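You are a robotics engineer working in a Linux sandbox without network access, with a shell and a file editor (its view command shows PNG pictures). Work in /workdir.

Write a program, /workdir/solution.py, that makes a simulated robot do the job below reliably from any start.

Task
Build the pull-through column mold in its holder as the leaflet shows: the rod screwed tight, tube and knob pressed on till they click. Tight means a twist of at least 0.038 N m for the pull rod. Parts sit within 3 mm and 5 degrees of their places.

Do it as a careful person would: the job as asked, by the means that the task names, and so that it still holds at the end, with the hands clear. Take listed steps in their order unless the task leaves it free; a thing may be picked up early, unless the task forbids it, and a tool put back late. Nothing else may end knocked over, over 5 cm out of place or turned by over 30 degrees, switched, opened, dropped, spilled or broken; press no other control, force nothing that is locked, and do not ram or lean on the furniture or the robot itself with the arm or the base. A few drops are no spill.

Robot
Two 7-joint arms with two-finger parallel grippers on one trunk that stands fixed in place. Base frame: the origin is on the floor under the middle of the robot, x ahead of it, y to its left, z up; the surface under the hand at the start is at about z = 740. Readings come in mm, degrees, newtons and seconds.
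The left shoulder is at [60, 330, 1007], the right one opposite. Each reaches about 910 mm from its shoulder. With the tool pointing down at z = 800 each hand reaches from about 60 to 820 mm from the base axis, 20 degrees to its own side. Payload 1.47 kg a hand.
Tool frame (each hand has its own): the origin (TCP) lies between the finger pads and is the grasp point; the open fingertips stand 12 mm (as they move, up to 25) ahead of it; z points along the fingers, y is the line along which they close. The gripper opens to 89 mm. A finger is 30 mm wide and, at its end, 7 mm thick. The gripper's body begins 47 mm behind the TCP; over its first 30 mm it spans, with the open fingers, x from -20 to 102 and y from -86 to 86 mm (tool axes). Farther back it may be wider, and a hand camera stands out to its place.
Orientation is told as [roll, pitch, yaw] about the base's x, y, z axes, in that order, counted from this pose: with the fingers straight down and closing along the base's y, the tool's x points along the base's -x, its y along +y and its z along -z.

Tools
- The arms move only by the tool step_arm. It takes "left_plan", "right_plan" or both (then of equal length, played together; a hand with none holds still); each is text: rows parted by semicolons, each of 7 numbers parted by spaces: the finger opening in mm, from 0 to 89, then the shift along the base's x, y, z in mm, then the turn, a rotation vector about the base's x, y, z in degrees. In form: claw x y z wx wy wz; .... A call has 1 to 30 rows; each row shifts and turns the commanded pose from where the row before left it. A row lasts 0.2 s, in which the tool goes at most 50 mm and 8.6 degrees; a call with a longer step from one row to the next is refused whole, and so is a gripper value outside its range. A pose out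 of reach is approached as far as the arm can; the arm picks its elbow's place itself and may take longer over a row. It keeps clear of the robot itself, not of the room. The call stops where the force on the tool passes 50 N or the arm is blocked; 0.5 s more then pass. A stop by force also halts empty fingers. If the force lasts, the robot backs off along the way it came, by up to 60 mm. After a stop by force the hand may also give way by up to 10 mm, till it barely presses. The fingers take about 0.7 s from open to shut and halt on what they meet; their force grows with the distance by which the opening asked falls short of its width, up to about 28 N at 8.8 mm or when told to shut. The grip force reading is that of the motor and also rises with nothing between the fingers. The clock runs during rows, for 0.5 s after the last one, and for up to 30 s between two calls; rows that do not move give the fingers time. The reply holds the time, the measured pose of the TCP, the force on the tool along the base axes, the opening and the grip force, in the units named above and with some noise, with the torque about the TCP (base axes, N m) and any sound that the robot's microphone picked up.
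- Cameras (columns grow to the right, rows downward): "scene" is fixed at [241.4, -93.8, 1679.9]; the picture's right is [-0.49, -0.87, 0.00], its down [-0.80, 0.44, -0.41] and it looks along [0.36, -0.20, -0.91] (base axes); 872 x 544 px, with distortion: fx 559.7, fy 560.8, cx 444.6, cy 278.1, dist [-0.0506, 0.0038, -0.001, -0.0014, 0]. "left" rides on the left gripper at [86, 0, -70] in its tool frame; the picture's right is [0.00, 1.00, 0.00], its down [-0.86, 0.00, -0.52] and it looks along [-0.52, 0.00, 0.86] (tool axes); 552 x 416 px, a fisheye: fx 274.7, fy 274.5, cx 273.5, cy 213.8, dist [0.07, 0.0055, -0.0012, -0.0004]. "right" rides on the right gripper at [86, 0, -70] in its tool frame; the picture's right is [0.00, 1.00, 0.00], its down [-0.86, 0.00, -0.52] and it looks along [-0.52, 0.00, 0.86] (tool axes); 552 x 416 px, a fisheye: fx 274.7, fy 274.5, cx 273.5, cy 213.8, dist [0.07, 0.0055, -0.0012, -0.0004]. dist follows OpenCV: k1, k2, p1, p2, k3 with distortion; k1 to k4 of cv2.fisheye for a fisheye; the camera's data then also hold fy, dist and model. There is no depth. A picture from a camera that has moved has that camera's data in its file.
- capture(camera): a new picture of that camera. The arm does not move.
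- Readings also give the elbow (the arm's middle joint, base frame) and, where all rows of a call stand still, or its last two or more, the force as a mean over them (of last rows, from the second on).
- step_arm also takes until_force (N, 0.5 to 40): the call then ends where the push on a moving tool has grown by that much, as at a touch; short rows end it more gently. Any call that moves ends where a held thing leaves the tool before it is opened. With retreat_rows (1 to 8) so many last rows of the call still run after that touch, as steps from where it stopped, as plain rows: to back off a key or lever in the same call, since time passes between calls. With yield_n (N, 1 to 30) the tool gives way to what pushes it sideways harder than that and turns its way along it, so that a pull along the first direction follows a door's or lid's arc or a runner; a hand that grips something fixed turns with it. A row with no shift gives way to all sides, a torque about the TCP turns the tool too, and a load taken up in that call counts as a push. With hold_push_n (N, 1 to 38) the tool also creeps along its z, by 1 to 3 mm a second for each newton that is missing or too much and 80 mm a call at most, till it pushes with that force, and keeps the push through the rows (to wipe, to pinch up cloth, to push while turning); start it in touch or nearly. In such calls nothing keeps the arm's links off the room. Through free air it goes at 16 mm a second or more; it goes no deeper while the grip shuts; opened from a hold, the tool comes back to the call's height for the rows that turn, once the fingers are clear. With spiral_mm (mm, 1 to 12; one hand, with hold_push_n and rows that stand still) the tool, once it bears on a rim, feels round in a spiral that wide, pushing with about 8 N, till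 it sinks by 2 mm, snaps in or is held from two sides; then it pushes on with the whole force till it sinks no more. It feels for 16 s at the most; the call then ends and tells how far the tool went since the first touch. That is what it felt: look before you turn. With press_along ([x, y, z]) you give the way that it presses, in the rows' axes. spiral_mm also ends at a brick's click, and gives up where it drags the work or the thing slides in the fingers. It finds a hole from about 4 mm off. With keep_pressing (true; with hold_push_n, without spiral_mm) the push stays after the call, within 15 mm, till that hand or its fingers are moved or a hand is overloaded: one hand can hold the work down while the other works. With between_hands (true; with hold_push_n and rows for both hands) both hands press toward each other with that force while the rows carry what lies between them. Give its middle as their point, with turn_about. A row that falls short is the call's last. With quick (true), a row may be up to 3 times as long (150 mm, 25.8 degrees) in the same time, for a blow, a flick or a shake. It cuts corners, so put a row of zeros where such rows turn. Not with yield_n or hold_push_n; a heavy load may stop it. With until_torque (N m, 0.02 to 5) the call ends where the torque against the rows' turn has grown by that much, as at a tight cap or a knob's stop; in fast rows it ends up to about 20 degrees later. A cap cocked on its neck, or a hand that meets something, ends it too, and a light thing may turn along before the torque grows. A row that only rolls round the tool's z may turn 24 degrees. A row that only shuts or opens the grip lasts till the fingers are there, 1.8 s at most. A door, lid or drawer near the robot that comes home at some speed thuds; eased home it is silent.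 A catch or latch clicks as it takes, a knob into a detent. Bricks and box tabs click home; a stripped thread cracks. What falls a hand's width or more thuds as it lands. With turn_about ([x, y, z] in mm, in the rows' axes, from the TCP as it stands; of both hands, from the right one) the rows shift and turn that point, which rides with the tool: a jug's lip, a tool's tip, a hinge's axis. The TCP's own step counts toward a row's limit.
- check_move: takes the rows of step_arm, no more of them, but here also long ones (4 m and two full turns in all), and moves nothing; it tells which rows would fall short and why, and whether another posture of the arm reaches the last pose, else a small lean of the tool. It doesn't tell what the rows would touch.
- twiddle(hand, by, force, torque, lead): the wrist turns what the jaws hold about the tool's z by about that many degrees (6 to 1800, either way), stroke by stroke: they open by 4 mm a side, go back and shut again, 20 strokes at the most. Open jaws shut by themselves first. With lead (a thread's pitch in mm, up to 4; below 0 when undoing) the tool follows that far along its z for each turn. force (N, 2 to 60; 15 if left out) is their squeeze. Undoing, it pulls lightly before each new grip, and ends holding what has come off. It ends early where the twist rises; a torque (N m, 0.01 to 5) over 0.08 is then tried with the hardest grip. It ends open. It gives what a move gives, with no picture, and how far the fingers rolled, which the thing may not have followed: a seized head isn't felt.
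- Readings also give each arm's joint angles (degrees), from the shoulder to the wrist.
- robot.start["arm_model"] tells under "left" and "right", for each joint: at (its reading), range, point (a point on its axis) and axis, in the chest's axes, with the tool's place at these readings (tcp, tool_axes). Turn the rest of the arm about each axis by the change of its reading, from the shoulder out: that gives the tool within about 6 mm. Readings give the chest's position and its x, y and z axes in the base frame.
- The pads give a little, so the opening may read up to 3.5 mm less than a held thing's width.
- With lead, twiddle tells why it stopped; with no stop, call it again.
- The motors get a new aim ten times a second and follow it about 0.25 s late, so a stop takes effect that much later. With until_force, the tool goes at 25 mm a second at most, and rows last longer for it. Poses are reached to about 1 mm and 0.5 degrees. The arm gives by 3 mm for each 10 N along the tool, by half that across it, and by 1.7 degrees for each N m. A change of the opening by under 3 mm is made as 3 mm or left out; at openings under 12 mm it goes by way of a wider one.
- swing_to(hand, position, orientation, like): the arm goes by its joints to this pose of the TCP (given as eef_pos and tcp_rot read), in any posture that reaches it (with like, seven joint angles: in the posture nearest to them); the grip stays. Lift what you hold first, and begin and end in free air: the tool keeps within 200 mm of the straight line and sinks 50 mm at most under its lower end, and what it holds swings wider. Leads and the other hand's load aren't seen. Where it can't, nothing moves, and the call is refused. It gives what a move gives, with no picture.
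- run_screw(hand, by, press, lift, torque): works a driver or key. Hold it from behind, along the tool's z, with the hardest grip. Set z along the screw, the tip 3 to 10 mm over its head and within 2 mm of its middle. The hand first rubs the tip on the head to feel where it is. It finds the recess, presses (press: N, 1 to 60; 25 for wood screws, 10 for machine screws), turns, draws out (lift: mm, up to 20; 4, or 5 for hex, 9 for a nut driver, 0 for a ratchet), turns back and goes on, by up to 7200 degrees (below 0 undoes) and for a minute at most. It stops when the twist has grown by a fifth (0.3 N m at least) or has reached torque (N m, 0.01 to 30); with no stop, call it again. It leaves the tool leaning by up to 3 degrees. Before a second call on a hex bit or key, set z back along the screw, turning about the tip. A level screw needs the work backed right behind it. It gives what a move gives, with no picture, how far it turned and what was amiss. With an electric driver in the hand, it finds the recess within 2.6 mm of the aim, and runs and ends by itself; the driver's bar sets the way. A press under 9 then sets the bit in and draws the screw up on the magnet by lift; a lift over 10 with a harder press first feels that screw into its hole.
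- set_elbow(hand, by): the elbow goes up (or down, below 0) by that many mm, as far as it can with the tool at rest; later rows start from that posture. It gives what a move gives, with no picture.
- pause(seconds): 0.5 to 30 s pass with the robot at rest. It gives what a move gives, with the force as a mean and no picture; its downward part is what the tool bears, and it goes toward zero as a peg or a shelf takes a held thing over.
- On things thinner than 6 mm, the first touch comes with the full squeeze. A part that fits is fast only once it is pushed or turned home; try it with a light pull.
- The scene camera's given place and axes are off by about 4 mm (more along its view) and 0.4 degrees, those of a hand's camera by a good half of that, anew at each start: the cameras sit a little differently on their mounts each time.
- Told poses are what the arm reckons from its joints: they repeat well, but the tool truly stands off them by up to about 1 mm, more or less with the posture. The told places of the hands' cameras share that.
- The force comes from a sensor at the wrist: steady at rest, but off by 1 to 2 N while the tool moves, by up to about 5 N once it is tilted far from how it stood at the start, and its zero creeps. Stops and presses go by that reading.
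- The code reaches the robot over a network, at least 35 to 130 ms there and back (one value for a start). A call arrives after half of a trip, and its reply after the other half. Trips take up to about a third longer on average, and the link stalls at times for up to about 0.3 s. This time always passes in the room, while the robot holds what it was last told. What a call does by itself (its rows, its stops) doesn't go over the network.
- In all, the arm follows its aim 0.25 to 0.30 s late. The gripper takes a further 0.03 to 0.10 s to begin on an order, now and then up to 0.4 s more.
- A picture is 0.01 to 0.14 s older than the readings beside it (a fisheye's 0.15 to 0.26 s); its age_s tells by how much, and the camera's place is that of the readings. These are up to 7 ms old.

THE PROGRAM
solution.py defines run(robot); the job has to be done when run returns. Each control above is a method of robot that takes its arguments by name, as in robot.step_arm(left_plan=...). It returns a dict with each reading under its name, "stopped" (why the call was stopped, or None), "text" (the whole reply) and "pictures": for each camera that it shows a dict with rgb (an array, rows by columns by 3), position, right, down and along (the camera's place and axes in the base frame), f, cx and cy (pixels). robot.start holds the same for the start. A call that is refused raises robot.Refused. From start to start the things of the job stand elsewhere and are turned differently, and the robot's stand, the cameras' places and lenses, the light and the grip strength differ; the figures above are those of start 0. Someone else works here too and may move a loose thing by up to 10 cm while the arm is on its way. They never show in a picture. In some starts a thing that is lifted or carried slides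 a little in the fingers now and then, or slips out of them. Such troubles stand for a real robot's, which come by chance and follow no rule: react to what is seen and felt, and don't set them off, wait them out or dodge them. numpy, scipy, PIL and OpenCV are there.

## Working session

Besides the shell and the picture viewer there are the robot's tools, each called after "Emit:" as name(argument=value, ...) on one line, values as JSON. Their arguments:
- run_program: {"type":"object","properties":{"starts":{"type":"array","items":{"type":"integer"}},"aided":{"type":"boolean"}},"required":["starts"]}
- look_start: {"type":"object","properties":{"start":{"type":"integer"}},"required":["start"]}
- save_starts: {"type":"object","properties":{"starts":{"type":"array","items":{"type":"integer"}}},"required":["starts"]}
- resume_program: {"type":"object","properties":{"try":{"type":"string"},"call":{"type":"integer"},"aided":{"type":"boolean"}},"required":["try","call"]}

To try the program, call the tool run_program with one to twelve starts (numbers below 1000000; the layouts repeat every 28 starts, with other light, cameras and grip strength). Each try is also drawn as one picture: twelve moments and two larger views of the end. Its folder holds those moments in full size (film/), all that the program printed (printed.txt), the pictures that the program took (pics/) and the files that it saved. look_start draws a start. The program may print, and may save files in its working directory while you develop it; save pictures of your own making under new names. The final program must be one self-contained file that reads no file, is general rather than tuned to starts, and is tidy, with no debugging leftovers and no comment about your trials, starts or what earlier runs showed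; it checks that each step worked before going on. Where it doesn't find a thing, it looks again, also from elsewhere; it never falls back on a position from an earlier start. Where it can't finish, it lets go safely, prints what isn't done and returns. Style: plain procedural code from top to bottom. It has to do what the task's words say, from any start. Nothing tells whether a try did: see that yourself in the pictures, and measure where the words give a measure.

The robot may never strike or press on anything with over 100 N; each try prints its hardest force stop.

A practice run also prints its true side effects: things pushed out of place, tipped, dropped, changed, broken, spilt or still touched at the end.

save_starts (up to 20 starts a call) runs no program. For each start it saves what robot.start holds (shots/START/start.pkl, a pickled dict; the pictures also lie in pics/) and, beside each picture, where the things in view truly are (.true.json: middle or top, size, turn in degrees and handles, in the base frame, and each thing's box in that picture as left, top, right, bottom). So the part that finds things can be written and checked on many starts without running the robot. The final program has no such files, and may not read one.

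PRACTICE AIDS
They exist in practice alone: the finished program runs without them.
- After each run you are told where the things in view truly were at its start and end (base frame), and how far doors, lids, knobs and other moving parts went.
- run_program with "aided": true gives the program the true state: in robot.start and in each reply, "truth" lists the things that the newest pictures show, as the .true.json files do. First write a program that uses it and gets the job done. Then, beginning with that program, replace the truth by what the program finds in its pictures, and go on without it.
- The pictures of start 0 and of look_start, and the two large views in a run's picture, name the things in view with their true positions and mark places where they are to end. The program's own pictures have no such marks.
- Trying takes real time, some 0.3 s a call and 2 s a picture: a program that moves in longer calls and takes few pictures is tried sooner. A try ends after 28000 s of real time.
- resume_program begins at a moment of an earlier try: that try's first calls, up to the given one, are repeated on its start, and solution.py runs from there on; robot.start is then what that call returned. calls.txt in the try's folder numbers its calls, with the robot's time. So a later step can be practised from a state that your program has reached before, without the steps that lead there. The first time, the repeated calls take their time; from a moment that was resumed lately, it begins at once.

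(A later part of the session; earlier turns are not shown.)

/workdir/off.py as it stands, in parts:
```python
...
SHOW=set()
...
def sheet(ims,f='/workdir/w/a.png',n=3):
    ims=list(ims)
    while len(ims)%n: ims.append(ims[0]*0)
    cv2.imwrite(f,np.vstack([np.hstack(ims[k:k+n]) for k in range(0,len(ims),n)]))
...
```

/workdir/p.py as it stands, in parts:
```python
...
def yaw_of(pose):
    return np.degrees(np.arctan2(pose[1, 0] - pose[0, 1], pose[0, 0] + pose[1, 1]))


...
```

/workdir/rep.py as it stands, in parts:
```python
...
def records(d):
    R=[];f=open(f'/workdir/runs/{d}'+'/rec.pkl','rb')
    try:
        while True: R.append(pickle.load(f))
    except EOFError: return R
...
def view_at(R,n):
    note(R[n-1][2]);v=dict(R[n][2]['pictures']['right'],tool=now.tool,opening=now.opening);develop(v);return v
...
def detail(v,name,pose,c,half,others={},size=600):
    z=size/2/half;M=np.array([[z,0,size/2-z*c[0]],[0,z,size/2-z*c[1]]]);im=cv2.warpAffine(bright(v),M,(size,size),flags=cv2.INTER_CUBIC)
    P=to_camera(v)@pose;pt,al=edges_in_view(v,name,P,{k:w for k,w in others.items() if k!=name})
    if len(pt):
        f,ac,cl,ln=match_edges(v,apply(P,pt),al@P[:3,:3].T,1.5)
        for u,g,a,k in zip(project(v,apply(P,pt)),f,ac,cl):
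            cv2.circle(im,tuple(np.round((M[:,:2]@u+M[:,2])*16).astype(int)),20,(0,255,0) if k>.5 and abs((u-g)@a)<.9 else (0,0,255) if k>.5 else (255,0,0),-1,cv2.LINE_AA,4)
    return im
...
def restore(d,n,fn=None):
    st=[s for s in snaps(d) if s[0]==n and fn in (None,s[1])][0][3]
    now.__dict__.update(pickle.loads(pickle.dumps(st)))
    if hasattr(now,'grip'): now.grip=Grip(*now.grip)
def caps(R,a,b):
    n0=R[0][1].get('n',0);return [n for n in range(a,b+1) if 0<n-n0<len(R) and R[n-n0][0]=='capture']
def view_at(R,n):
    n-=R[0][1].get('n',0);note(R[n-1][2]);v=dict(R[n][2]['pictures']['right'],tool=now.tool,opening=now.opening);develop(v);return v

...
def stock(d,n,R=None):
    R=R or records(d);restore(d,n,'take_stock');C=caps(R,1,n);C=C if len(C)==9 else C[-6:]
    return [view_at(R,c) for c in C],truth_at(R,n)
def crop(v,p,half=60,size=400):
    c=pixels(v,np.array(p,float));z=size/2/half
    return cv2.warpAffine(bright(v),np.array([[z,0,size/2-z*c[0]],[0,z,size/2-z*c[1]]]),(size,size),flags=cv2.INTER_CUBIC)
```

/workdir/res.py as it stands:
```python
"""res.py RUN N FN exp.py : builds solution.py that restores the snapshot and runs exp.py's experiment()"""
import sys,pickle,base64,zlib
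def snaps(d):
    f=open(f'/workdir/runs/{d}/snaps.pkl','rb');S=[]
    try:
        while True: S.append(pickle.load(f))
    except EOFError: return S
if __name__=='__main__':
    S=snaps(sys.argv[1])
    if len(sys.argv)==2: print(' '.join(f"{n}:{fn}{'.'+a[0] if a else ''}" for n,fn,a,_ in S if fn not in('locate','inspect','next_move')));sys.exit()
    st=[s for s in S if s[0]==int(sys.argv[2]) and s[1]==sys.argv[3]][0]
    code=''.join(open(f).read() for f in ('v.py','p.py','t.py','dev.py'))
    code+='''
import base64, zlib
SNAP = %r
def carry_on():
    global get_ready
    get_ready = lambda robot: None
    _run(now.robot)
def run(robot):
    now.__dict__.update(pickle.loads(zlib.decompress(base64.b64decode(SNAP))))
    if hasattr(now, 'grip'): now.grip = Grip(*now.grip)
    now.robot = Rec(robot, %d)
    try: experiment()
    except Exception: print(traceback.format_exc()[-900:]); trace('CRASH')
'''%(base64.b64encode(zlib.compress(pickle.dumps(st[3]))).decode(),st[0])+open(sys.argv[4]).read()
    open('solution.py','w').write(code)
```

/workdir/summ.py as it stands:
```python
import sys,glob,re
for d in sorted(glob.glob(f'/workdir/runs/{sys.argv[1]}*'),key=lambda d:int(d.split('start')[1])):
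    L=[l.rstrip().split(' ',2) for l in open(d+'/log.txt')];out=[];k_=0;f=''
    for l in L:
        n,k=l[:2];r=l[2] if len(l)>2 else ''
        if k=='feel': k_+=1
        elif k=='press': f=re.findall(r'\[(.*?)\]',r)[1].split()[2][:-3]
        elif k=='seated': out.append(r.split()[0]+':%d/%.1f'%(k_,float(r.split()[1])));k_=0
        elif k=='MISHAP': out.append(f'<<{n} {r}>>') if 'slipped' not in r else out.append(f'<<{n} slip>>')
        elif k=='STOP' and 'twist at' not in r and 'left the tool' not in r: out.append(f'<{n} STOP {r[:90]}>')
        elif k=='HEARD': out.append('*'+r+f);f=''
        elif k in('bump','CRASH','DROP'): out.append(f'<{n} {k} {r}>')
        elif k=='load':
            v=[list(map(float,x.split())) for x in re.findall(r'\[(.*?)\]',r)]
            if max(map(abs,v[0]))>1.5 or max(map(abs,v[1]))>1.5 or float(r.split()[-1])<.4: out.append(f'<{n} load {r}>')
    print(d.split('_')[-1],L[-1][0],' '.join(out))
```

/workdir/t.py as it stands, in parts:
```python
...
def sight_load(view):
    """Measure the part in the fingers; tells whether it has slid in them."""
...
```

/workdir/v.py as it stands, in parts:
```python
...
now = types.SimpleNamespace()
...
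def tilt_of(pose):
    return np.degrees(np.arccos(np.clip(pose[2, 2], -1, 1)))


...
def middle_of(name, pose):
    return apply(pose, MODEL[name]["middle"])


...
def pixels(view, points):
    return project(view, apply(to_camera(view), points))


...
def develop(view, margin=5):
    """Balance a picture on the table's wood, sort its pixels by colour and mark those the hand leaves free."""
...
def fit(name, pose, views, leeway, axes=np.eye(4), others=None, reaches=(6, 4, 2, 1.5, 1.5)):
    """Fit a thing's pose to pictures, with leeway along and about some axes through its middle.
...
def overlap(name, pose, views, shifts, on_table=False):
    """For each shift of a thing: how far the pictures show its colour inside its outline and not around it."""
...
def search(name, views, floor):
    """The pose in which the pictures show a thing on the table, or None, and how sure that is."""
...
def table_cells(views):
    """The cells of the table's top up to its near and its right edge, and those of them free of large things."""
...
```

```bash
cd /workdir && python summ.py 030 && grep -n -B3 -A3 "no longer" runs/030_start39/log.txt | cut -c1-220
```

```text
start29 330 <<40 slip>> cup:4/-1.0 screen:3/-0.1 rod:1/-0.5 tube:4/-1.8 *snap20 lid:1/2.8 cone:5/0.9 knob:1/0.0 *snap17
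start34 342 cup:1/-0.7 screen:2/-0.6 <97 load rod [-0.37 0.21 11.85] [0.00 -0.03 -0.00] 0.69> rod:1/-0.5 <140 load tube [-2.18 0.31 8.14] [-0.10 2.31 -0.11] 0.71> <151 load tube [-5.05 0.05 5.27] [-0.05 1.62 -0.09] 0.81> tube:6/6.7 *snap26 lid:1/2.8 cone:1/0.1 <<279 the fingers did not close on the knob>> knob:1/-0.5 *snap10
start35 289 cup:1/-0.9 screen:1/-0.1 rod:1/-0.2 tube:5/-0.3 *snap27 lid:1/1.8 cone:1/0.2 knob:1/0.1 *snap22
start36 659 cup:2/-0.8 screen:21/1.2 rod:1/0.0 tube:7/0.2 *snap23 lid:1/2.5 <300 load cone [-3.35 0.04 0.41] [-0.06 -4.21 -0.01] 0.84> cone:7/0.1 *thud24 <<322 slip>> <<582 the knob does not go into its seat>> knob:82/0.6 *snap21
start37 326 cup:4/-0.7 screen:2/-0.1 rod:1/-0.3 tube:3/0.6 *snap24 <200 bump [0.05 -0.49 -3.80] [-0.30 0.80 1.10]> <<201 the fingers met something on their way to the lid>> lid:1/3.2 cone:1/0.5 knob:1/0.3 *snap25
start38 319 cup:1/-0.6 screen:2/-0.6 rod:1/-0.7 tube:4/-0.3 *snap29 lid:1/2.0 cone:1/0.2 <<253 the fingers did not close on the knob>> knob:1/-0.0 *snap18
start39 438 <<35 the cup is no longer where it was>> cup:4/-1.5 screen:1/-0.2 rod:1/-0.7 <166 load tube [-0.26 -0.19 6.73] [0.01 -0.28 -0.04] 0.80> tube:7/0.6 *snap18 lid:1/2.3 cone:1/0.1 <<279 the knob is no longer where it was>> <<303 the knob is no longer where it was>> *thud20 <<333 slip>> knob:1/-1.6 *snap25
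start40 487 <43 load cup [-1.00 0.38 8.03] [-0.07 -3.13 0.08] 0.67> cup:1/-0.7 <81 load screen [-0.58 0.08 -0.32] [-0.52 -0.01 1.88] 0.73> <209 load screen [-0.25 0.02 0.00] [-0.62 -0.00 2.31] 0.71> <221 load screen [0.06 0.02 0.02] [-0.42 0.01 1.53] 0.79> <<223 the screen does not go into its seat>> <262 load screen [0.18 0.10 -1.04] [3.23 0.20 -12.25] 0.77> screen:64/0.5 rod:1/-0.1 tube:4/0.3 *snap23 lid:1/2.7 cone:1/0.6 <450 load knob [0.31 -0.07 -3.35] [-0.00 0.61 0.00] 0.82> knob:1/0.8 *snap22
start41 364 <<40 slip>> cup:2/-1.1 <99 load screen [-0.08 -0.17 0.36] [0.01 0.29 -6.68] 0.87> screen:2/1.3 rod:1/-0.6 tube:18/-0.2 *snap30 lid:1/1.9 cone:2/-0.7 knob:1/0.2 *snap25
start42 288 cup:1/-1.0 screen:1/-0.1 rod:1/-0.3 tube:4/-0.4 *snap19 lid:1/1.4 cone:1/0.2 knob:1/0.7 *snap23
23-32 plan cup 0.87 ([510.87 -119.75 775.16 216.42 0.00 0.00] 71.40 [588.05 -279.21 785.16 179.98 0.00 -0.00] 71.40 [0.00 0.00 34.70])
24-32 route 0 0 0 14 20.00
25-35 locate cup [0.03 -1.11 0.03] [-0.20 0.20 0.34] 0.05 -1.21 [-0.10]
26:35 MISHAP the cup is no longer where it was
27-35 route 0 0 0 14 20.00
28-37 route 0 0 0 14 20.00
29-40 route 0 0 0 14 20.00
--
174-276 plan knob 1.45 ([729.48 -440.43 770.74 138.90 -9.86 -11.30] 37.70 [583.20 -279.47 941.74 180.24 0.06 -15.00] 37.70 [4.90 0.00 30.28])
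175-276 route 0 0 0 14 20.00
176-279 locate knob [-0.09 -0.13 -0.01] [0.14 0.13 -0.03] 0.38 0.12 [0.38]
177:279 MISHAP the knob is no longer where it was
178-279 route 0 0 0 14 20.00
179-281 route 0 0 0 14 20.00
180-284 route 0 0 0 14 20.00
--
189-300 plan knob 1.45 ([729.43 -440.45 770.74 138.94 -9.85 -11.31] 37.70 [583.20 -279.47 941.74 180.24 0.06 -15.00] 37.70 [4.90 0.00 30.28])
190-300 route 0 0 0 14 20.00
191-303 locate knob [-0.46 0.45 -0.02] [0.17 0.19 0.00] 0.39 0.15 [0.38]
192:303 MISHAP the knob is no longer where it was
193-303 route 0 0 0 14 20.00
194-305 route 0 0 0 14 20.00
195-308 route 0 0 0 14 20.00
```

```bash
cd /workdir && grep -v " feel \| route \| press " runs/030_start36/log.txt | sed -n '/plan knob/,$p' | cut -c1-200 | head -120
```

```text
313 plan knob 1.52 ([726.06 -341.46 770.50 233.07 11.99 -9.01] 37.70 [583.14 -329.43 941.49 180.14 0.04 -15.00] 37.70 [4.90 0.00 30.28])
316 locate knob [0.70 -0.03 -0.01] [0.13 -0.22 -0.02] 0.63 0.76 [0.59]
320 gripped knob 23.50 28.40 [-0.30 0.30 0.20] [4.30 -0.40 1.59]
322 STOP stopped in row 7 (right hand): the held thing left the tool; the commanded pose is now the measured one
322 HEARD thud
322 MISHAP the knob has slipped from the fingers
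343 near_seat cone [-0.78 -0.27 -1.24] [-0.18 -0.21 0.01] (0.84 0.42 0.19) 1.80 [0.85]
343 stock block (1.60) ([524.45 -521.01 755.22] 0.00 82.01)
343 near_seat knob [0.60 0.20 1.07] [0.21 0.11 -0.00] (0.24 0.23) -0.19 [-0.00]
343 stock knob (1.55 1.29 0.54) ([721.71 -265.22 751.77] 90.00 -42.94)
343 plan knob inf None
343 plan knob inf None
343 plan knob inf None
343 plan knob inf None
343 plan knob 6.57 ([722.45 -265.90 767.69 317.06 -0.00 -0.00] 37.70 [527.00 -156.00 767.69 180.00 -0.00 -0.00] 37.70 [-15.93 0.00 12.00])
343 plan knob 4.13 ([511.96 -156.00 770.81 180.00 -0.00 -45.00] 37.70 [593.01 -347.80 938.25 105.14 43.44 11.75] 37.70 [-19.04 0.00 27.04])
347 locate knob [0.59 -0.68 -0.03] [-0.11 -0.11 -0.26] 0.80 0.88 [0.81]
351 gripped knob 23.50 28.20 [0.00 0.40 0.10] [-0.33 -0.85 15.36]
356 slid? knob 139.75 130.03 [-0.00 0.00 -1.00] [0.00 0.00]
356 load knob [-0.18 0.18 -0.39] [0.00 -0.01 0.01] 0.80
380 near_seat cone [-0.99 -0.32 -1.00] [-0.15 -0.08 0.02] (0.86 0.43 0.19) 1.86 [0.83]
380 stock block (1.61) ([524.32 -520.99 755.22] 0.00 82.13)
380 near_seat knob [0.18 0.31 9.17] [0.05 0.01 -0.00] (0.25 0.26) -0.15 [-0.10]
380 stock knob (1.35 1.15 0.46) ([527.13 -157.15 751.22] 0.00 -3.83)
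380 plan knob 0.80 ([527.13 -157.15 768.14 176.17 0.00 0.00] 37.70 [588.04 -329.42 939.14 180.14 0.00 -0.00] 37.70 [0.00 0.00 27.93])
383 locate knob [0.06 0.36 0.00] [0.09 -0.11 0.01] 0.50 0.42 [0.44]
387 gripped knob 24.00 27.70 [-0.30 0.40 0.40] [0.04 -0.28 -0.14]
391 slid? knob 79.00 74.11 [0.00 -0.00 1.00] [0.00 0.00]
391 load knob [0.86 0.03 0.33] [-0.00 0.00 0.00] 0.51
391 rim rod [0.04 0.01 0.09 -0.00 -0.00 0.00 0.02 -0.10 -0.00 -0.00 0.00] [0.51 0.64]
404 slid? knob 74.88 74.02 [1.00 -0.00 -1.00] [0.00 0.00]
404 load knob [0.11 0.03 -0.02] [-0.00 0.00 -0.00] 0.49
416 slid? knob 85.04 85.04 [-0.00 -0.00 0.00] [0.00 0.00]
416 load knob [-0.05 0.03 -0.02] [-0.00 0.00 -0.00] 0.53
428 slid? knob 72.56 74.36 [1.00 -0.00 -1.00] [0.00 0.00]
428 load knob [0.01 0.03 -0.01] [-0.00 -0.00 -0.00] 0.51
440 slid? knob 76.87 75.96 [-0.00 -0.00 0.00] [0.00 0.00]
440 load knob [0.01 0.01 -0.02] [-0.00 0.00 -0.00] 0.48
452 slid? knob 76.64 76.64 [-0.00 0.00 -0.00] [0.00 0.00]
452 load knob [0.00 0.02 -0.01] [-0.00 0.00 -0.00] 0.48
464 slid? knob 70.41 71.93 [1.00 -0.00 -1.00] [0.00 0.00]
464 load knob [-0.00 0.01 -0.00] [-0.00 0.00 -0.00] 0.50
464 rim rod [0.00 0.00 0.00 -0.00 0.00 -0.00 0.00 -0.03 -0.00 -0.00 0.00] [0.49 0.98]
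476 slid? knob 79.06 78.22 [1.00 0.00 -1.00] [0.00 0.00]
476 load knob [0.07 0.01 -0.02] [0.00 0.00 -0.00] 0.50
488 slid? knob 70.90 70.90 [-0.00 -0.00 -0.00] [0.00 0.00]
488 load knob [-0.04 0.00 -0.00] [0.00 -0.00 -0.00] 0.49
500 slid? knob 60.65 65.72 [1.00 -0.00 -1.00] [0.00 0.00]
500 load knob [-0.01 0.00 -0.02] [0.00 0.00 -0.00] 0.47
512 slid? knob 64.84 66.19 [3.00 0.00 -2.00] [0.00 0.00]
512 load knob [0.05 0.01 -0.02] [0.00 0.00 -0.00] 0.49
524 slid? knob 70.79 72.37 [1.00 0.00 -1.00] [0.00 0.00]
524 load knob [0.00 0.02 -0.01] [-0.00 -0.00 -0.00] 0.51
536 slid? knob 70.40 73.16 [1.00 -0.00 -1.00] [0.00 0.00]
536 load knob [0.08 -0.00 -0.03] [0.00 0.00 -0.00] 0.51
536 rim rod [0.02 0.00 -0.02 0.00 0.00 -0.00 0.00 0.13 0.00 -0.00 -0.00] [0.51 0.94]
548 slid? knob 71.17 70.41 [0.00 -0.00 -0.00] [0.00 0.00]
548 load knob [0.02 -0.00 -0.03] [0.00 0.00 -0.00] 0.46
560 slid? knob 62.86 62.54 [0.00 -0.00 0.00] [0.00 0.00]
560 load knob [0.02 0.01 -0.02] [0.00 0.00 -0.00] 0.47
572 slid? knob 63.03 64.02 [1.00 -0.00 -1.00] [0.00 0.00]
572 load knob [0.04 0.01 -0.03] [0.00 0.00 -0.00] 0.48
582 MISHAP the knob does not go into its seat
611 near_seat cone [-0.45 -0.56 -1.17] [-0.46 0.35 0.01] (0.79 0.40 0.18) 1.58 [0.87]
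611 stock block (1.44) ([524.16 -521.79 755.22] 0.00 82.09)
611 near_seat knob [0.38 -0.68 9.02] [-0.11 -0.06 0.00] (0.17 0.19) -0.31 [-0.01]
611 stock knob (1.55 1.49 0.48) ([527.62 -156.46 751.77] 90.00 175.54)
611 plan knob 4.01 ([511.63 -155.21 770.81 175.54 -3.50 -44.86] 37.70 [593.04 -347.80 938.25 105.14 43.44 11.75] 37.70 [-19.04 0.00 27.04])
614 locate knob [0.02 0.04 0.02] [-0.02 -0.03 0.49] 0.88 0.98 [0.80]
618 gripped knob 23.50 28.10 [-0.40 0.40 0.30] [-12.43 0.80 14.32]
622 slid? knob 119.02 118.70 [-0.00 -0.00 1.00] [0.00 0.00]
622 load knob [0.45 -0.04 0.37] [-0.00 -0.02 0.00] 0.78
622 rim rod [0.06 -0.01 0.16 -0.00 -0.00 0.00 -0.12 -0.02 -0.00 0.00 0.00] [0.87 0.52]
629 slid? knob 109.95 106.50 [0.00 0.00 -0.00] [0.00 0.00]
629 load knob [-0.01 -0.09 0.08] [-0.00 0.00 0.00] 0.95
629 seated knob 0.64 [0.20 0.80 0.90]
638 near_seat knob [0.91 0.04 -0.07] [-0.42 -0.46 0.00] (0.87 0.32) 1.29 [0.38]
651 HEARD snap
659 near_seat knob [1.19 0.06 -1.08] [-0.57 -0.33 -0.02] (0.85 0.32) 1.23 [0.35]
```

```bash
cd /workdir && cat > r1.py <<'EOF'
from rep import *
ims=[]
for d,ns in (('030_start36',(316,347,383,614)),('030_start39',(279,303))):
    R=records(d)
    for n in ns:
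        S=[s for s in snaps(d) if s[1]=='locate' and s[0]==n-2][0]
        restore(d,n-2,'locate');v=view_at(R,n)
        pose=fit('knob',now.poses['knob'],[v],(3,3,.3,.7,.7,3))[0]
        c=pixels(v,middle_of('knob',pose))
        ims.append(np.vstack([crop(v,middle_of('knob',pose),35,330),detail(v,'knob',pose,c,35,now.poses,330)]))
sheet(ims,n=6)
EOF
python r1.py
```

```text
(no output)
```

View /workdir/w/a.png

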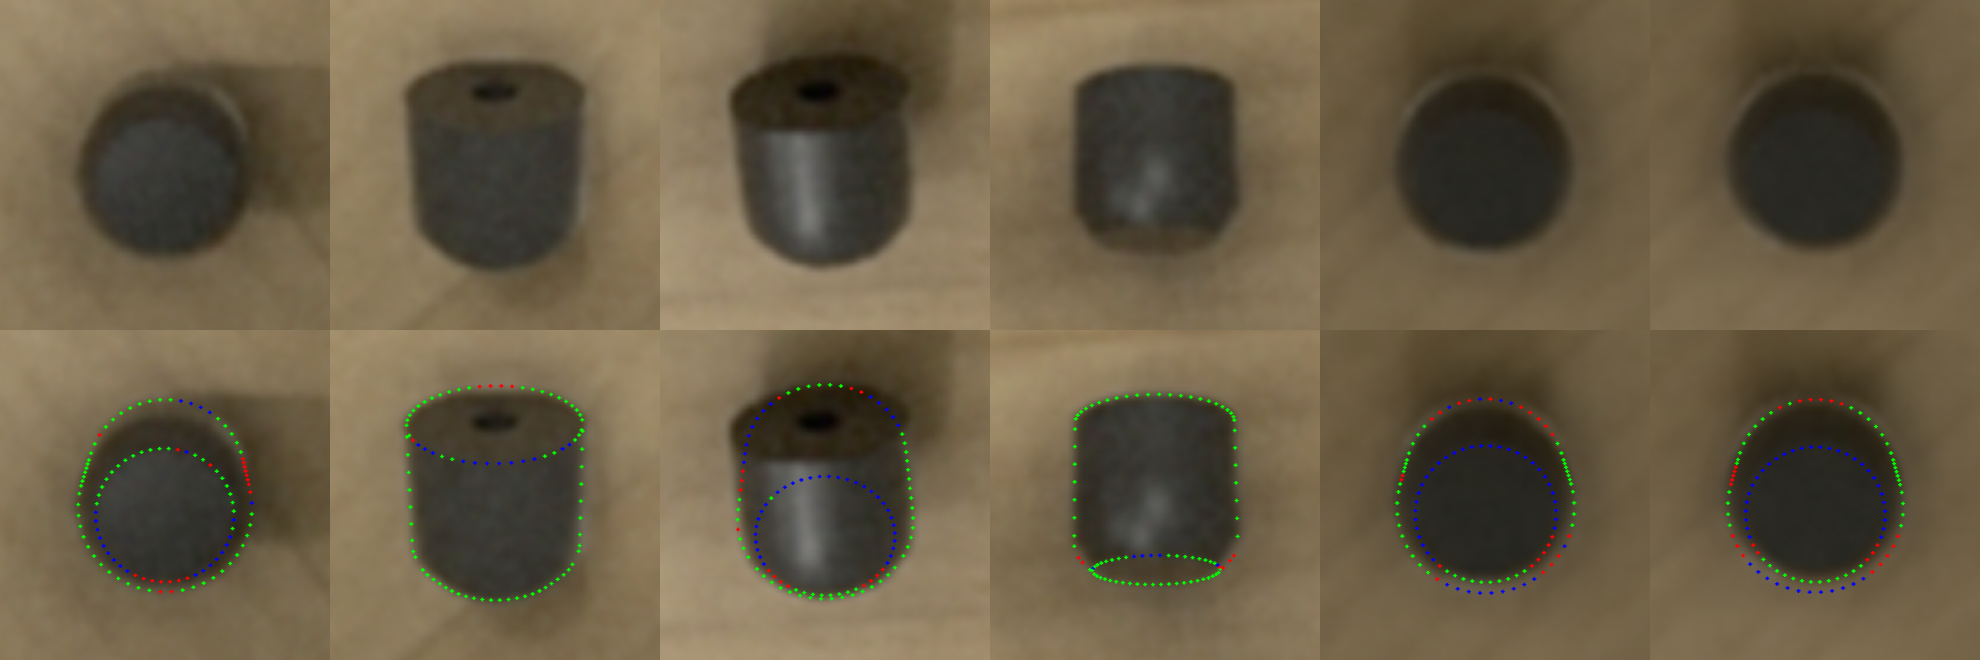

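```bash
cd /workdir && for s in 34 38; do grep -v " feel \| route \| press \|near_seat" runs/030_start$s/log.txt | sed -n '/plan knob/,/seated knob/p' | cut -c1-200; done; grep -h "locate knob" runs/029*/log.txt runs/030*/log.txt runs/028*/log.txt runs/027*/log.txt | awk '{print $(NF-2), $(NF-1), $NF}' | sort | tr '\n' ';'; for p in cup screen rod tube lid cone; do echo; echo $p; grep -h "locate $p" runs/029*/log.txt runs/030*/log.txt runs/028*/log.txt runs/027*/log.txt | awk '{print $(NF-2)}' | sort | head -14| tr '\n' ';'; done
```

```text
270 plan knob 0.79 ([547.94 -182.19 768.12 172.54 0.00 0.00] 37.70 [587.77 -279.85 939.11 180.30 0.00 -0.00] 37.70 [0.00 0.00 27.93])
273 locate knob [0.67 0.31 -0.01] [0.03 -0.32 -0.00] 0.94 1.48 [0.58]
277 gripped knob 0.00 22.30 [-0.40 0.10 0.10] [0.42 -0.06 -0.40]
279 MISHAP the fingers did not close on the knob
300 stock block (1.58) ([565.44 -472.00 755.19] 0.00 87.38)
300 stock knob (1.62 0 0.49) ([473.80 -211.20 751.19] 0.00 -0.68)
300 plan knob 0.93 ([473.80 -211.20 768.12 179.32 0.00 -0.00] 37.70 [587.77 -279.85 939.11 180.30 0.00 -0.00] 37.70 [0.00 0.00 27.93])
303 locate knob [0.47 -0.19 -0.00] [0.07 -0.37 -0.01] 0.91 1.41 [0.66]
307 gripped knob 23.50 27.40 [-0.30 0.40 0.00] [-0.05 -0.09 -0.31]
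311 slid? knob 166.00 159.27 [0.00 0.00 -1.00] [0.00 0.00]
311 load knob [-0.69 0.02 -0.39] [0.00 0.02 0.00] 0.87
311 rim rod [0.01 0.01 -0.12 0.00 0.00 -0.00 -0.00 -0.01 -0.00 -0.00 0.00] [0.88 0.59]
316 slid? knob 135.10 134.88 [-0.00 0.00 0.00] [0.00 0.00]
316 load knob [0.11 0.02 -0.10] [0.00 0.01 0.00] 0.87
316 seated knob -0.50 [-0.30 0.50 0.80]
244 plan knob 1.13 ([365.32 -529.90 768.60 182.87 0.00 -0.00] 37.70 [588.58 -381.40 939.59 179.85 0.00 -0.00] 37.70 [0.00 0.00 27.93])
247 locate knob [-0.18 -0.46 -0.03] [-0.05 -0.18 0.02] 0.66 0.81 [0.39]
251 gripped knob 0.00 22.00 [-0.10 -0.10 0.20] [1.00 -0.20 0.14]
253 MISHAP the fingers did not close on the knob
274 stock block (1.31) ([652.40 -518.77 755.67] 0.00 74.70)
274 stock knob (1.67 1.48 0.49) ([334.26 -479.91 751.67] 0.00 -2.04)
274 stock block (1.31) ([652.40 -518.77 755.67] 0.00 74.70)
274 plan knob 1.29 ([334.26 -479.91 768.60 177.96 -0.00 0.00] 37.70 [588.58 -381.40 939.59 179.85 0.00 -0.00] 37.70 [0.00 0.00 27.93])
277 locate knob [0.30 -0.18 -0.05] [-0.06 0.05 0.03] 0.55 0.54 [0.33]
281 gripped knob 23.90 27.70 [0.10 0.20 0.50] [-0.00 0.77 0.15]
285 slid? knob 119.73 103.97 [0.00 -0.00 -0.00] [0.00 0.00]
285 load knob [0.21 -0.25 0.10] [-0.01 0.00 -0.00] 0.65
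285 rim rod [0.00 -0.06 0.04 -0.00 0.00 -0.00 0.02 -0.12 -0.00 -0.00 0.00] [0.68 0.72]
290 slid? knob 112.44 110.98 [-0.00 -0.00 0.00] [0.00 0.00]
290 load knob [-0.06 -0.18 0.04] [-0.01 0.01 -0.00] 0.78
290 seated knob -0.04 [0.10 -0.10 0.30]
0.38 0.12 [0.38];0.39 0.15 [0.38];0.50 0.42 [0.44];0.53 0.53 [0.65];0.55 0.54 [0.33];0.63 0.76 [0.59];0.65 0.77 [0.68];0.66 0.81 [0.39];0.66 0.81 [0.68];0.69 0.84 [0.51];0.69 0.88 [0.58];0.71 0.92 [0.65];0.71 0.93 [0.63];0.79 1.13 [0.61];0.80 0.88 [0.81];0.80 1.15 [0.57];0.81 1.16 [0.49];0.82 1.19 [0.61];0.83 1.22 [0.64];0.83 1.23 [0.63];0.84 1.23 [0.53];0.84 1.23 [0.68];0.84 1.25 [0.57];0.85 1.03 [0.61];0.85 1.26 [0.68];0.85 1.27 [0.63];0.85 1.28 [0.61];0.86 1.28 [0.63];0.87 1.33 [0.52];0.88 0.98 [0.80];0.88 1.33 [0.52];0.88 1.35 [0.57];0.89 1.35 [0.58];0.89 1.35 [0.68];0.89 1.37 [0.59];0.89 1.38 [0.54];0.91 1.41 [0.66];0.92 1.44 [0.67];0.94 1.48 [0.58];0.95 1.52 [0.47];0.95 1.52 [0.70];
cup
0.05;0.71;0.73;0.74;0.75;0.75;0.75;0.75;0.77;0.77;0.77;0.77;0.78;0.78;
screen
0.83;0.85;0.88;0.91;0.92;0.92;0.93;0.93;0.93;0.93;0.93;0.94;0.94;0.94;
rod
0.20;0.48;0.54;0.58;0.66;0.67;0.68;0.72;0.72;0.74;0.74;0.74;0.74;0.75;
tube
0.21;0.72;0.73;0.75;0.76;0.78;0.79;0.80;0.80;0.80;0.81;0.81;0.81;0.82;
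lid
0.76;0.84;0.84;0.94;0.94;0.95;0.95;0.96;0.96;0.96;0.96;0.96;0.96;0.97;
cone
0.16;0.53;0.63;0.67;0.69;0.75;0.84;0.84;0.84;0.84;0.84;0.85;0.85;0.85;
```

```bash
cd /workdir && cat > r2.py <<'EOF'
from rep import *
import rep,off
d='030_start36';R=records(d)
V,T=stock(d,380,R)
del now.poses['knob']
table,floor=table_cells(V)
_settle=settle
def settle2(name,pose,views):
    r=_settle(name,pose,views);print('  settle',tilt_of(pose),yaw_of(pose),middle_of(name,pose),'->',middle_of(name,r[0]),tilt_of(r[0]),r[1],overlap(name,pose,views,np.zeros((1,3)),True));return r
off.settle=settle2
pose,sure=search('knob',V,floor);print(sure,tilt_of(pose))
ims=[crop(v,middle_of('knob',pose),25,300) for v in V]+[detail(v,'knob',pose,pixels(v,middle_of('knob',pose)),25,{},300) for v in V]
sheet(ims,n=6)
EOF
python r2.py
```

```text
  settle 0.0 -4.0 [ 528.3  -156.77  751.22] -> [ 527.13 -157.15  751.22] 1.4388049231413678e-05 0.7353003338643562 [0.78]
  settle 180.0 0.0 [ 528.77 -156.77  751.22] -> [ 527.23 -156.67  751.22] 179.9999866090836 0.4632925669015774 [0.76]
  settle 90.0 101.0 [ 527.38 -156.3   751.77] -> [ 526.95 -156.8   751.77] 90.00001591819752 0.45042768326755267 [0.77]
  settle 90.0 -127.00000000000001 [546.15 -22.61 751.77] -> [545.82 -26.28 751.77] 89.99999627668437 0.060035120342540306 [0.62]
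  settle 0.0 -4.0 [543.84 -20.3  751.22] -> [545.12 -21.75 751.22] 7.194024615706825e-06 0.03077274608780719 [0.62]
  settle 180.0 0.0 [545.69 -21.69 751.22] -> [546.08 -22.39 751.22] 179.99999433670632 0.055339781383546394 [0.6]
  settle 0.0 -4.0 [609.69 -21.23 751.22] -> [609.45 -22.23 751.22] 8.831503268221697e-06 -0.0013525636549358642 [0.6]
  settle 90.0 52.0 [611.54 -21.69 751.77] -> [610.51 -23.58 751.77] 90.00000888914461 0.04229732273404129 [0.58]
  settle 180.0 0.0 [610.61 -22.61 751.22] -> [610.98 -21.96 751.22] 179.99999146226352 0.04138027211593111 [0.58]
  settle 90.0 -90.00000000000001 [675.7  -17.39 751.77] -> [676.6  -16.54 751.77] 89.99999283371122 -0.01767762484503731 [0.53]
  settle 180.0 0.0 [672.46 -16.   751.22] -> [669.12 -16.21 751.22] 179.9999884819638 0.13135334205662696 [0.54]
  settle 0.0 8.0 [672.92 -19.7  751.22] -> [673.51 -22.4  751.22] 8.054484469784713e-06 -0.023050586053343352 [0.57]
1.3450116261749006 1.4388049231413678e-05
```

View /workdir/w/a.png

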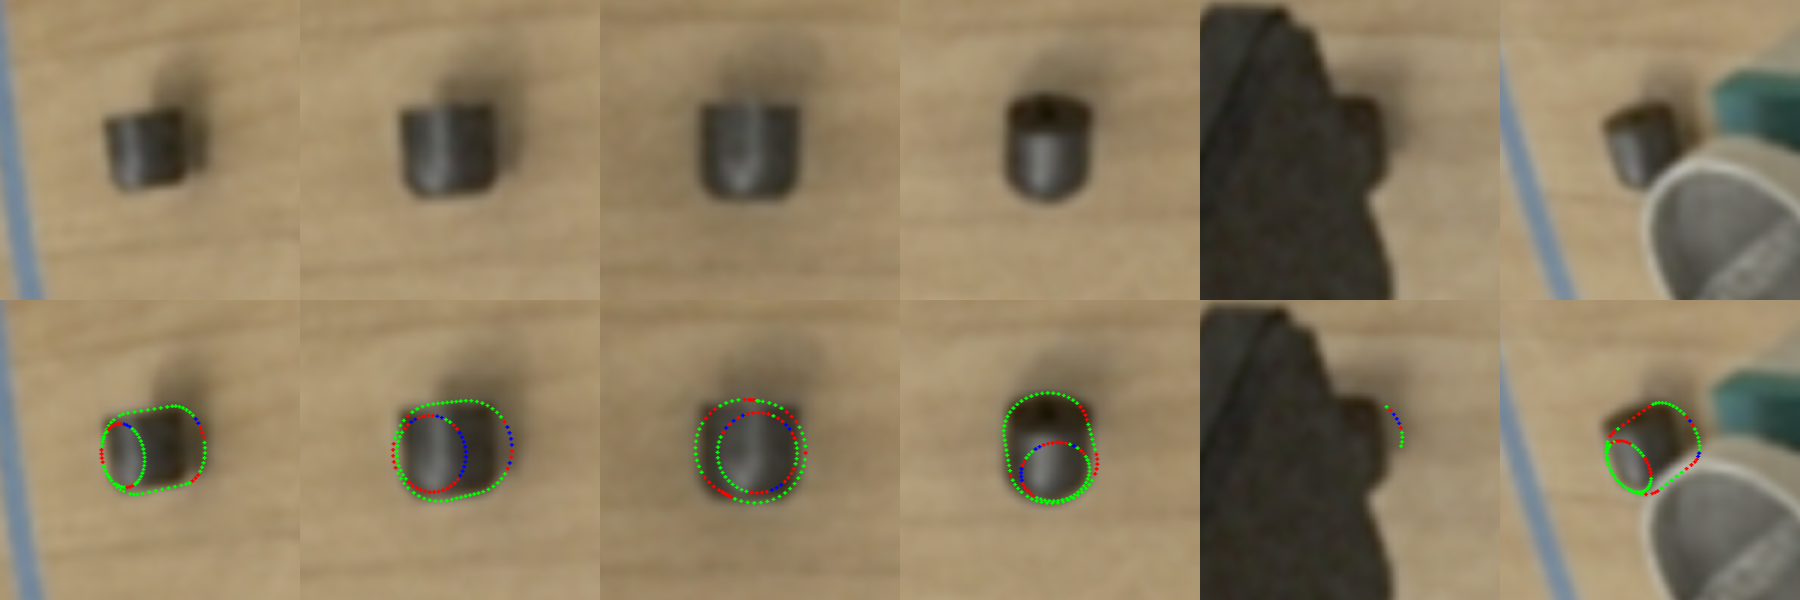

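```bash
cd /workdir && grep -v " route \| press \|near_seat" runs/030_start40/log.txt | sed -n '/plan screen/,/seated screen/p' | cut -c1-170 | awk 'NR<32 || /MISHAP|load|locate|plan|stock/' | head -70
```

```text
57 plan screen 1.82 ([745.97 -141.20 774.31 175.95 -1.06 -14.96] 29 [688.22 -284.73 789.31 269.93 15.00 -0.02] 22 [5.17 0.00 34.29])
60 locate screen [0.01 0.32 -0.01] [0.23 0.45 0.30] 0.88 1.92 [0.84]
64 gripped screen 14.80 28.10 [-0.20 0.00 0.10] [5.31 -0.13 1.58]
68 slid? screen 350.17 308.84 [1.00 -0.00 -1.00] [0.00 0.00]
68 load screen [0.40 0.10 0.07] [-0.05 -0.00 0.16] 0.84
68 rim cup [0.03 0.02 -0.04 -0.00 -0.00 0.00 0.04 0.09 -0.00 -0.00 0.05] [0.86 0.80]
71 feel screen (0.00 0.00 0.00) (-0.02 -0.45 0.11 3.22) [0.20 0.40 -0.40]
73 feel screen (0.00 0.40 0.00) (-0.03 0.25 0.21 2.92) [0.30 0.30 0.00]
75 feel screen (0.60 0.40 0.00) (0.34 0.35 -0.37 3.32) [-0.10 0.00 -0.40]
77 feel screen (-0.60 0.40 0.00) (-0.03 0.75 0.21 2.82) [-0.10 0.70 -0.30]
79 feel screen (-0.80 0.60 0.00) (-0.48 0.29 -0.14 3.11) [0.20 0.20 -0.40]
81 slid? screen 266.45 287.48 [0.00 -0.11 -1.00] [0.00 -3.00]
81 load screen [-0.58 0.08 -0.32] [-0.52 -0.01 1.88] 0.73
83 feel screen (-0.80 1.20 0.00) (-0.88 1.29 -0.09 3.36) [0.00 0.30 -0.40]
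85 feel screen (-1.00 0.00 0.40) (-1.33 -0.31 0.41 3.06) [0.00 0.20 0.10]
87 feel screen (1.20 0.00 0.00) (0.93 -0.07 -0.01 3.30) [0.20 0.60 -0.10]
89 feel screen (0.80 1.40 0.00) (1.14 2.28 -0.09 3.29) [0.40 0.40 -0.50]
91 feel screen (0.60 1.20 0.40) (0.87 0.49 0.41 2.56) [-0.30 0.30 -0.20]
93 slid? screen 228.64 218.10 [0.00 -0.00 0.00] [0.00 0.00]
93 load screen [0.14 -0.04 -0.11] [-0.09 0.03 0.34] 0.68
95 feel screen (0.60 1.20 0.40) (0.08 1.30 0.56 2.71) [-0.10 0.20 -0.20]
97 feel screen (0.80 1.20 0.40) (1.38 1.30 0.56 2.91) [-0.10 0.60 -0.20]
99 feel screen (0.60 1.20 0.00) (0.59 1.03 0.06 2.55) [0.10 0.20 0.20]
101 feel screen (0.60 1.20 0.80) (0.44 1.25 0.58 2.35) [0.00 0.40 -0.50]
103 feel screen (0.80 1.20 0.80) (0.12 1.25 0.58 2.72) [0.00 0.20 0.20]
105 slid? screen 232.54 218.29 [-0.00 -0.00 0.00] [0.00 0.00]
105 load screen [0.05 -0.02 -0.16] [-0.14 0.04 0.55] 0.72
107 feel screen (0.80 1.20 0.80) (1.49 0.74 0.79 4.17) [0.10 0.60 -0.30]
109 feel screen (0.60 1.20 -0.40) (0.25 0.84 0.09 1.97) [0.00 0.60 -0.30]
111 feel screen (0.60 1.20 -0.40) (0.80 1.85 -0.41 3.17) [0.10 0.60 -0.30]
113 feel screen (0.40 0.80 1.20) (0.51 0.42 1.07 1.79) [0.10 0.20 -0.30]
117 load screen [0.05 -0.04 -0.12] [0.02 0.01 -0.05] 0.71
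123 load screen [0.27 -0.03 -0.00] [-0.17 0.00 0.62] 0.59
127 load screen [0.07 -0.07 -0.06] [-0.11 -0.00 0.41] 0.63
139 load screen [0.00 0.04 -0.13] [-0.32 -0.01 1.15] 0.63
151 load screen [-0.07 -0.03 -0.13] [-0.28 -0.01 1.06] 0.50
163 load screen [0.27 0.03 -0.02] [-0.27 0.00 0.99] 0.62
169 load screen [0.00 0.04 -0.14] [-0.07 0.01 0.27] 0.69
173 load screen [0.14 0.02 -0.13] [0.02 0.01 -0.05] 0.66
185 load screen [-0.19 0.03 -0.06] [-0.32 0.03 1.20] 0.81
197 load screen [0.05 0.07 -0.14] [-0.36 0.01 1.34] 0.59
209 load screen [-0.25 0.02 0.00] [-0.62 -0.00 2.31] 0.71
221 load screen [0.06 0.02 0.02] [-0.42 0.01 1.53] 0.79
223 MISHAP the screen does not go into its seat
250 stock lid (2.01) ([471.53 -298.70 748.02] 0.00 27.05)
250 stock knob (1.83) ([537.01 -214.80 751.02] 0.00 -7.75)
250 stock tube (1.86) ([479.09 -87.72 765.02] 90.00 -36.95)
250 stock block (1.46) ([635.39 -445.55 755.02] 0.00 115.94)
250 stock cone (1.88) ([574.88 -507.51 757.08] 62.00 -158.98)
250 stock rod (1.92) ([621.44 -417.06 821.36] 0.20 -0.00)
250 stock screen (2.32 2.14 0.77) ([751.55 -141.01 750.02] 0.00 71.27)
250 plan screen 1.89 ([746.66 -139.35 774.31 161.27 -4.82 -14.21] 29 [688.28 -285.18 789.31 269.93 15.00 -0.02] 22 [5.17 0.00 34.29])
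254 locate screen [0.23 -0.48 0.07] [0.21 0.36 0.00] 0.96 2.20 [0.82]
262 load screen [0.18 0.10 -1.04] [3.23 0.20 -12.25] 0.77
269 load screen [0.10 -0.09 0.04] [0.21 0.01 -0.70] 0.86
```

```bash
cd /workdir && cat > r3.py <<'EOF'
from rep import *
d='030_start40';R=records(d)
S=[s for s in snaps(d) if s[1]=='feel_in' and s[3]['load']=='screen']
ims=[]
for s,cnt in zip(S,(4,2)):
    restore(d,s[0],'feel_in')
    for n in caps(R,s[0],s[0]+60)[:cnt]:
        v=view_at(R,n);develop(v,2)
        SHOW.add('load');SHOW.add('slid?');sight_load(v)
        pose=now.tool@now.held;c=pixels(v,middle_of('screen',pose))
        ims.append(np.vstack([crop(v,middle_of('screen',pose),80,330),detail(v,'screen',pose,c,80,now.poses,330)]))
sheet(ims,n=6)
EOF
python r3.py
```

```text
0 slid? screen 350.17 308.84 [1.00 -0.00 -1.00] [0.00 0.00]
0 load screen [0.40 0.10 0.07] [-0.05 -0.00 0.16] 0.84
0 slid? screen 257.28 281.45 [-0.00 -0.11 -1.00] [0.00 -3.00]
0 load screen [-0.58 0.09 -0.32] [-0.51 -0.01 1.86] 0.74
0 slid? screen 226.80 217.29 [-0.00 0.00 -0.00] [0.00 0.00]
0 load screen [0.15 -0.03 -0.11] [-0.09 0.03 0.34] 0.68
0 slid? screen 235.40 216.45 [-0.00 0.00 0.00] [0.00 0.00]
0 load screen [0.02 -0.03 -0.14] [-0.11 0.04 0.41] 0.71
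0 slid? screen 61.98 265.10 [0.08 0.27 -0.98] [0.00 12.00]
0 load screen [0.18 0.10 -1.04] [3.23 0.20 -12.25] 0.77
0 slid? screen 274.20 265.84 [0.00 -0.00 0.00] [0.00 0.00]
0 load screen [0.11 -0.08 0.04] [0.21 0.01 -0.70] 0.86
```

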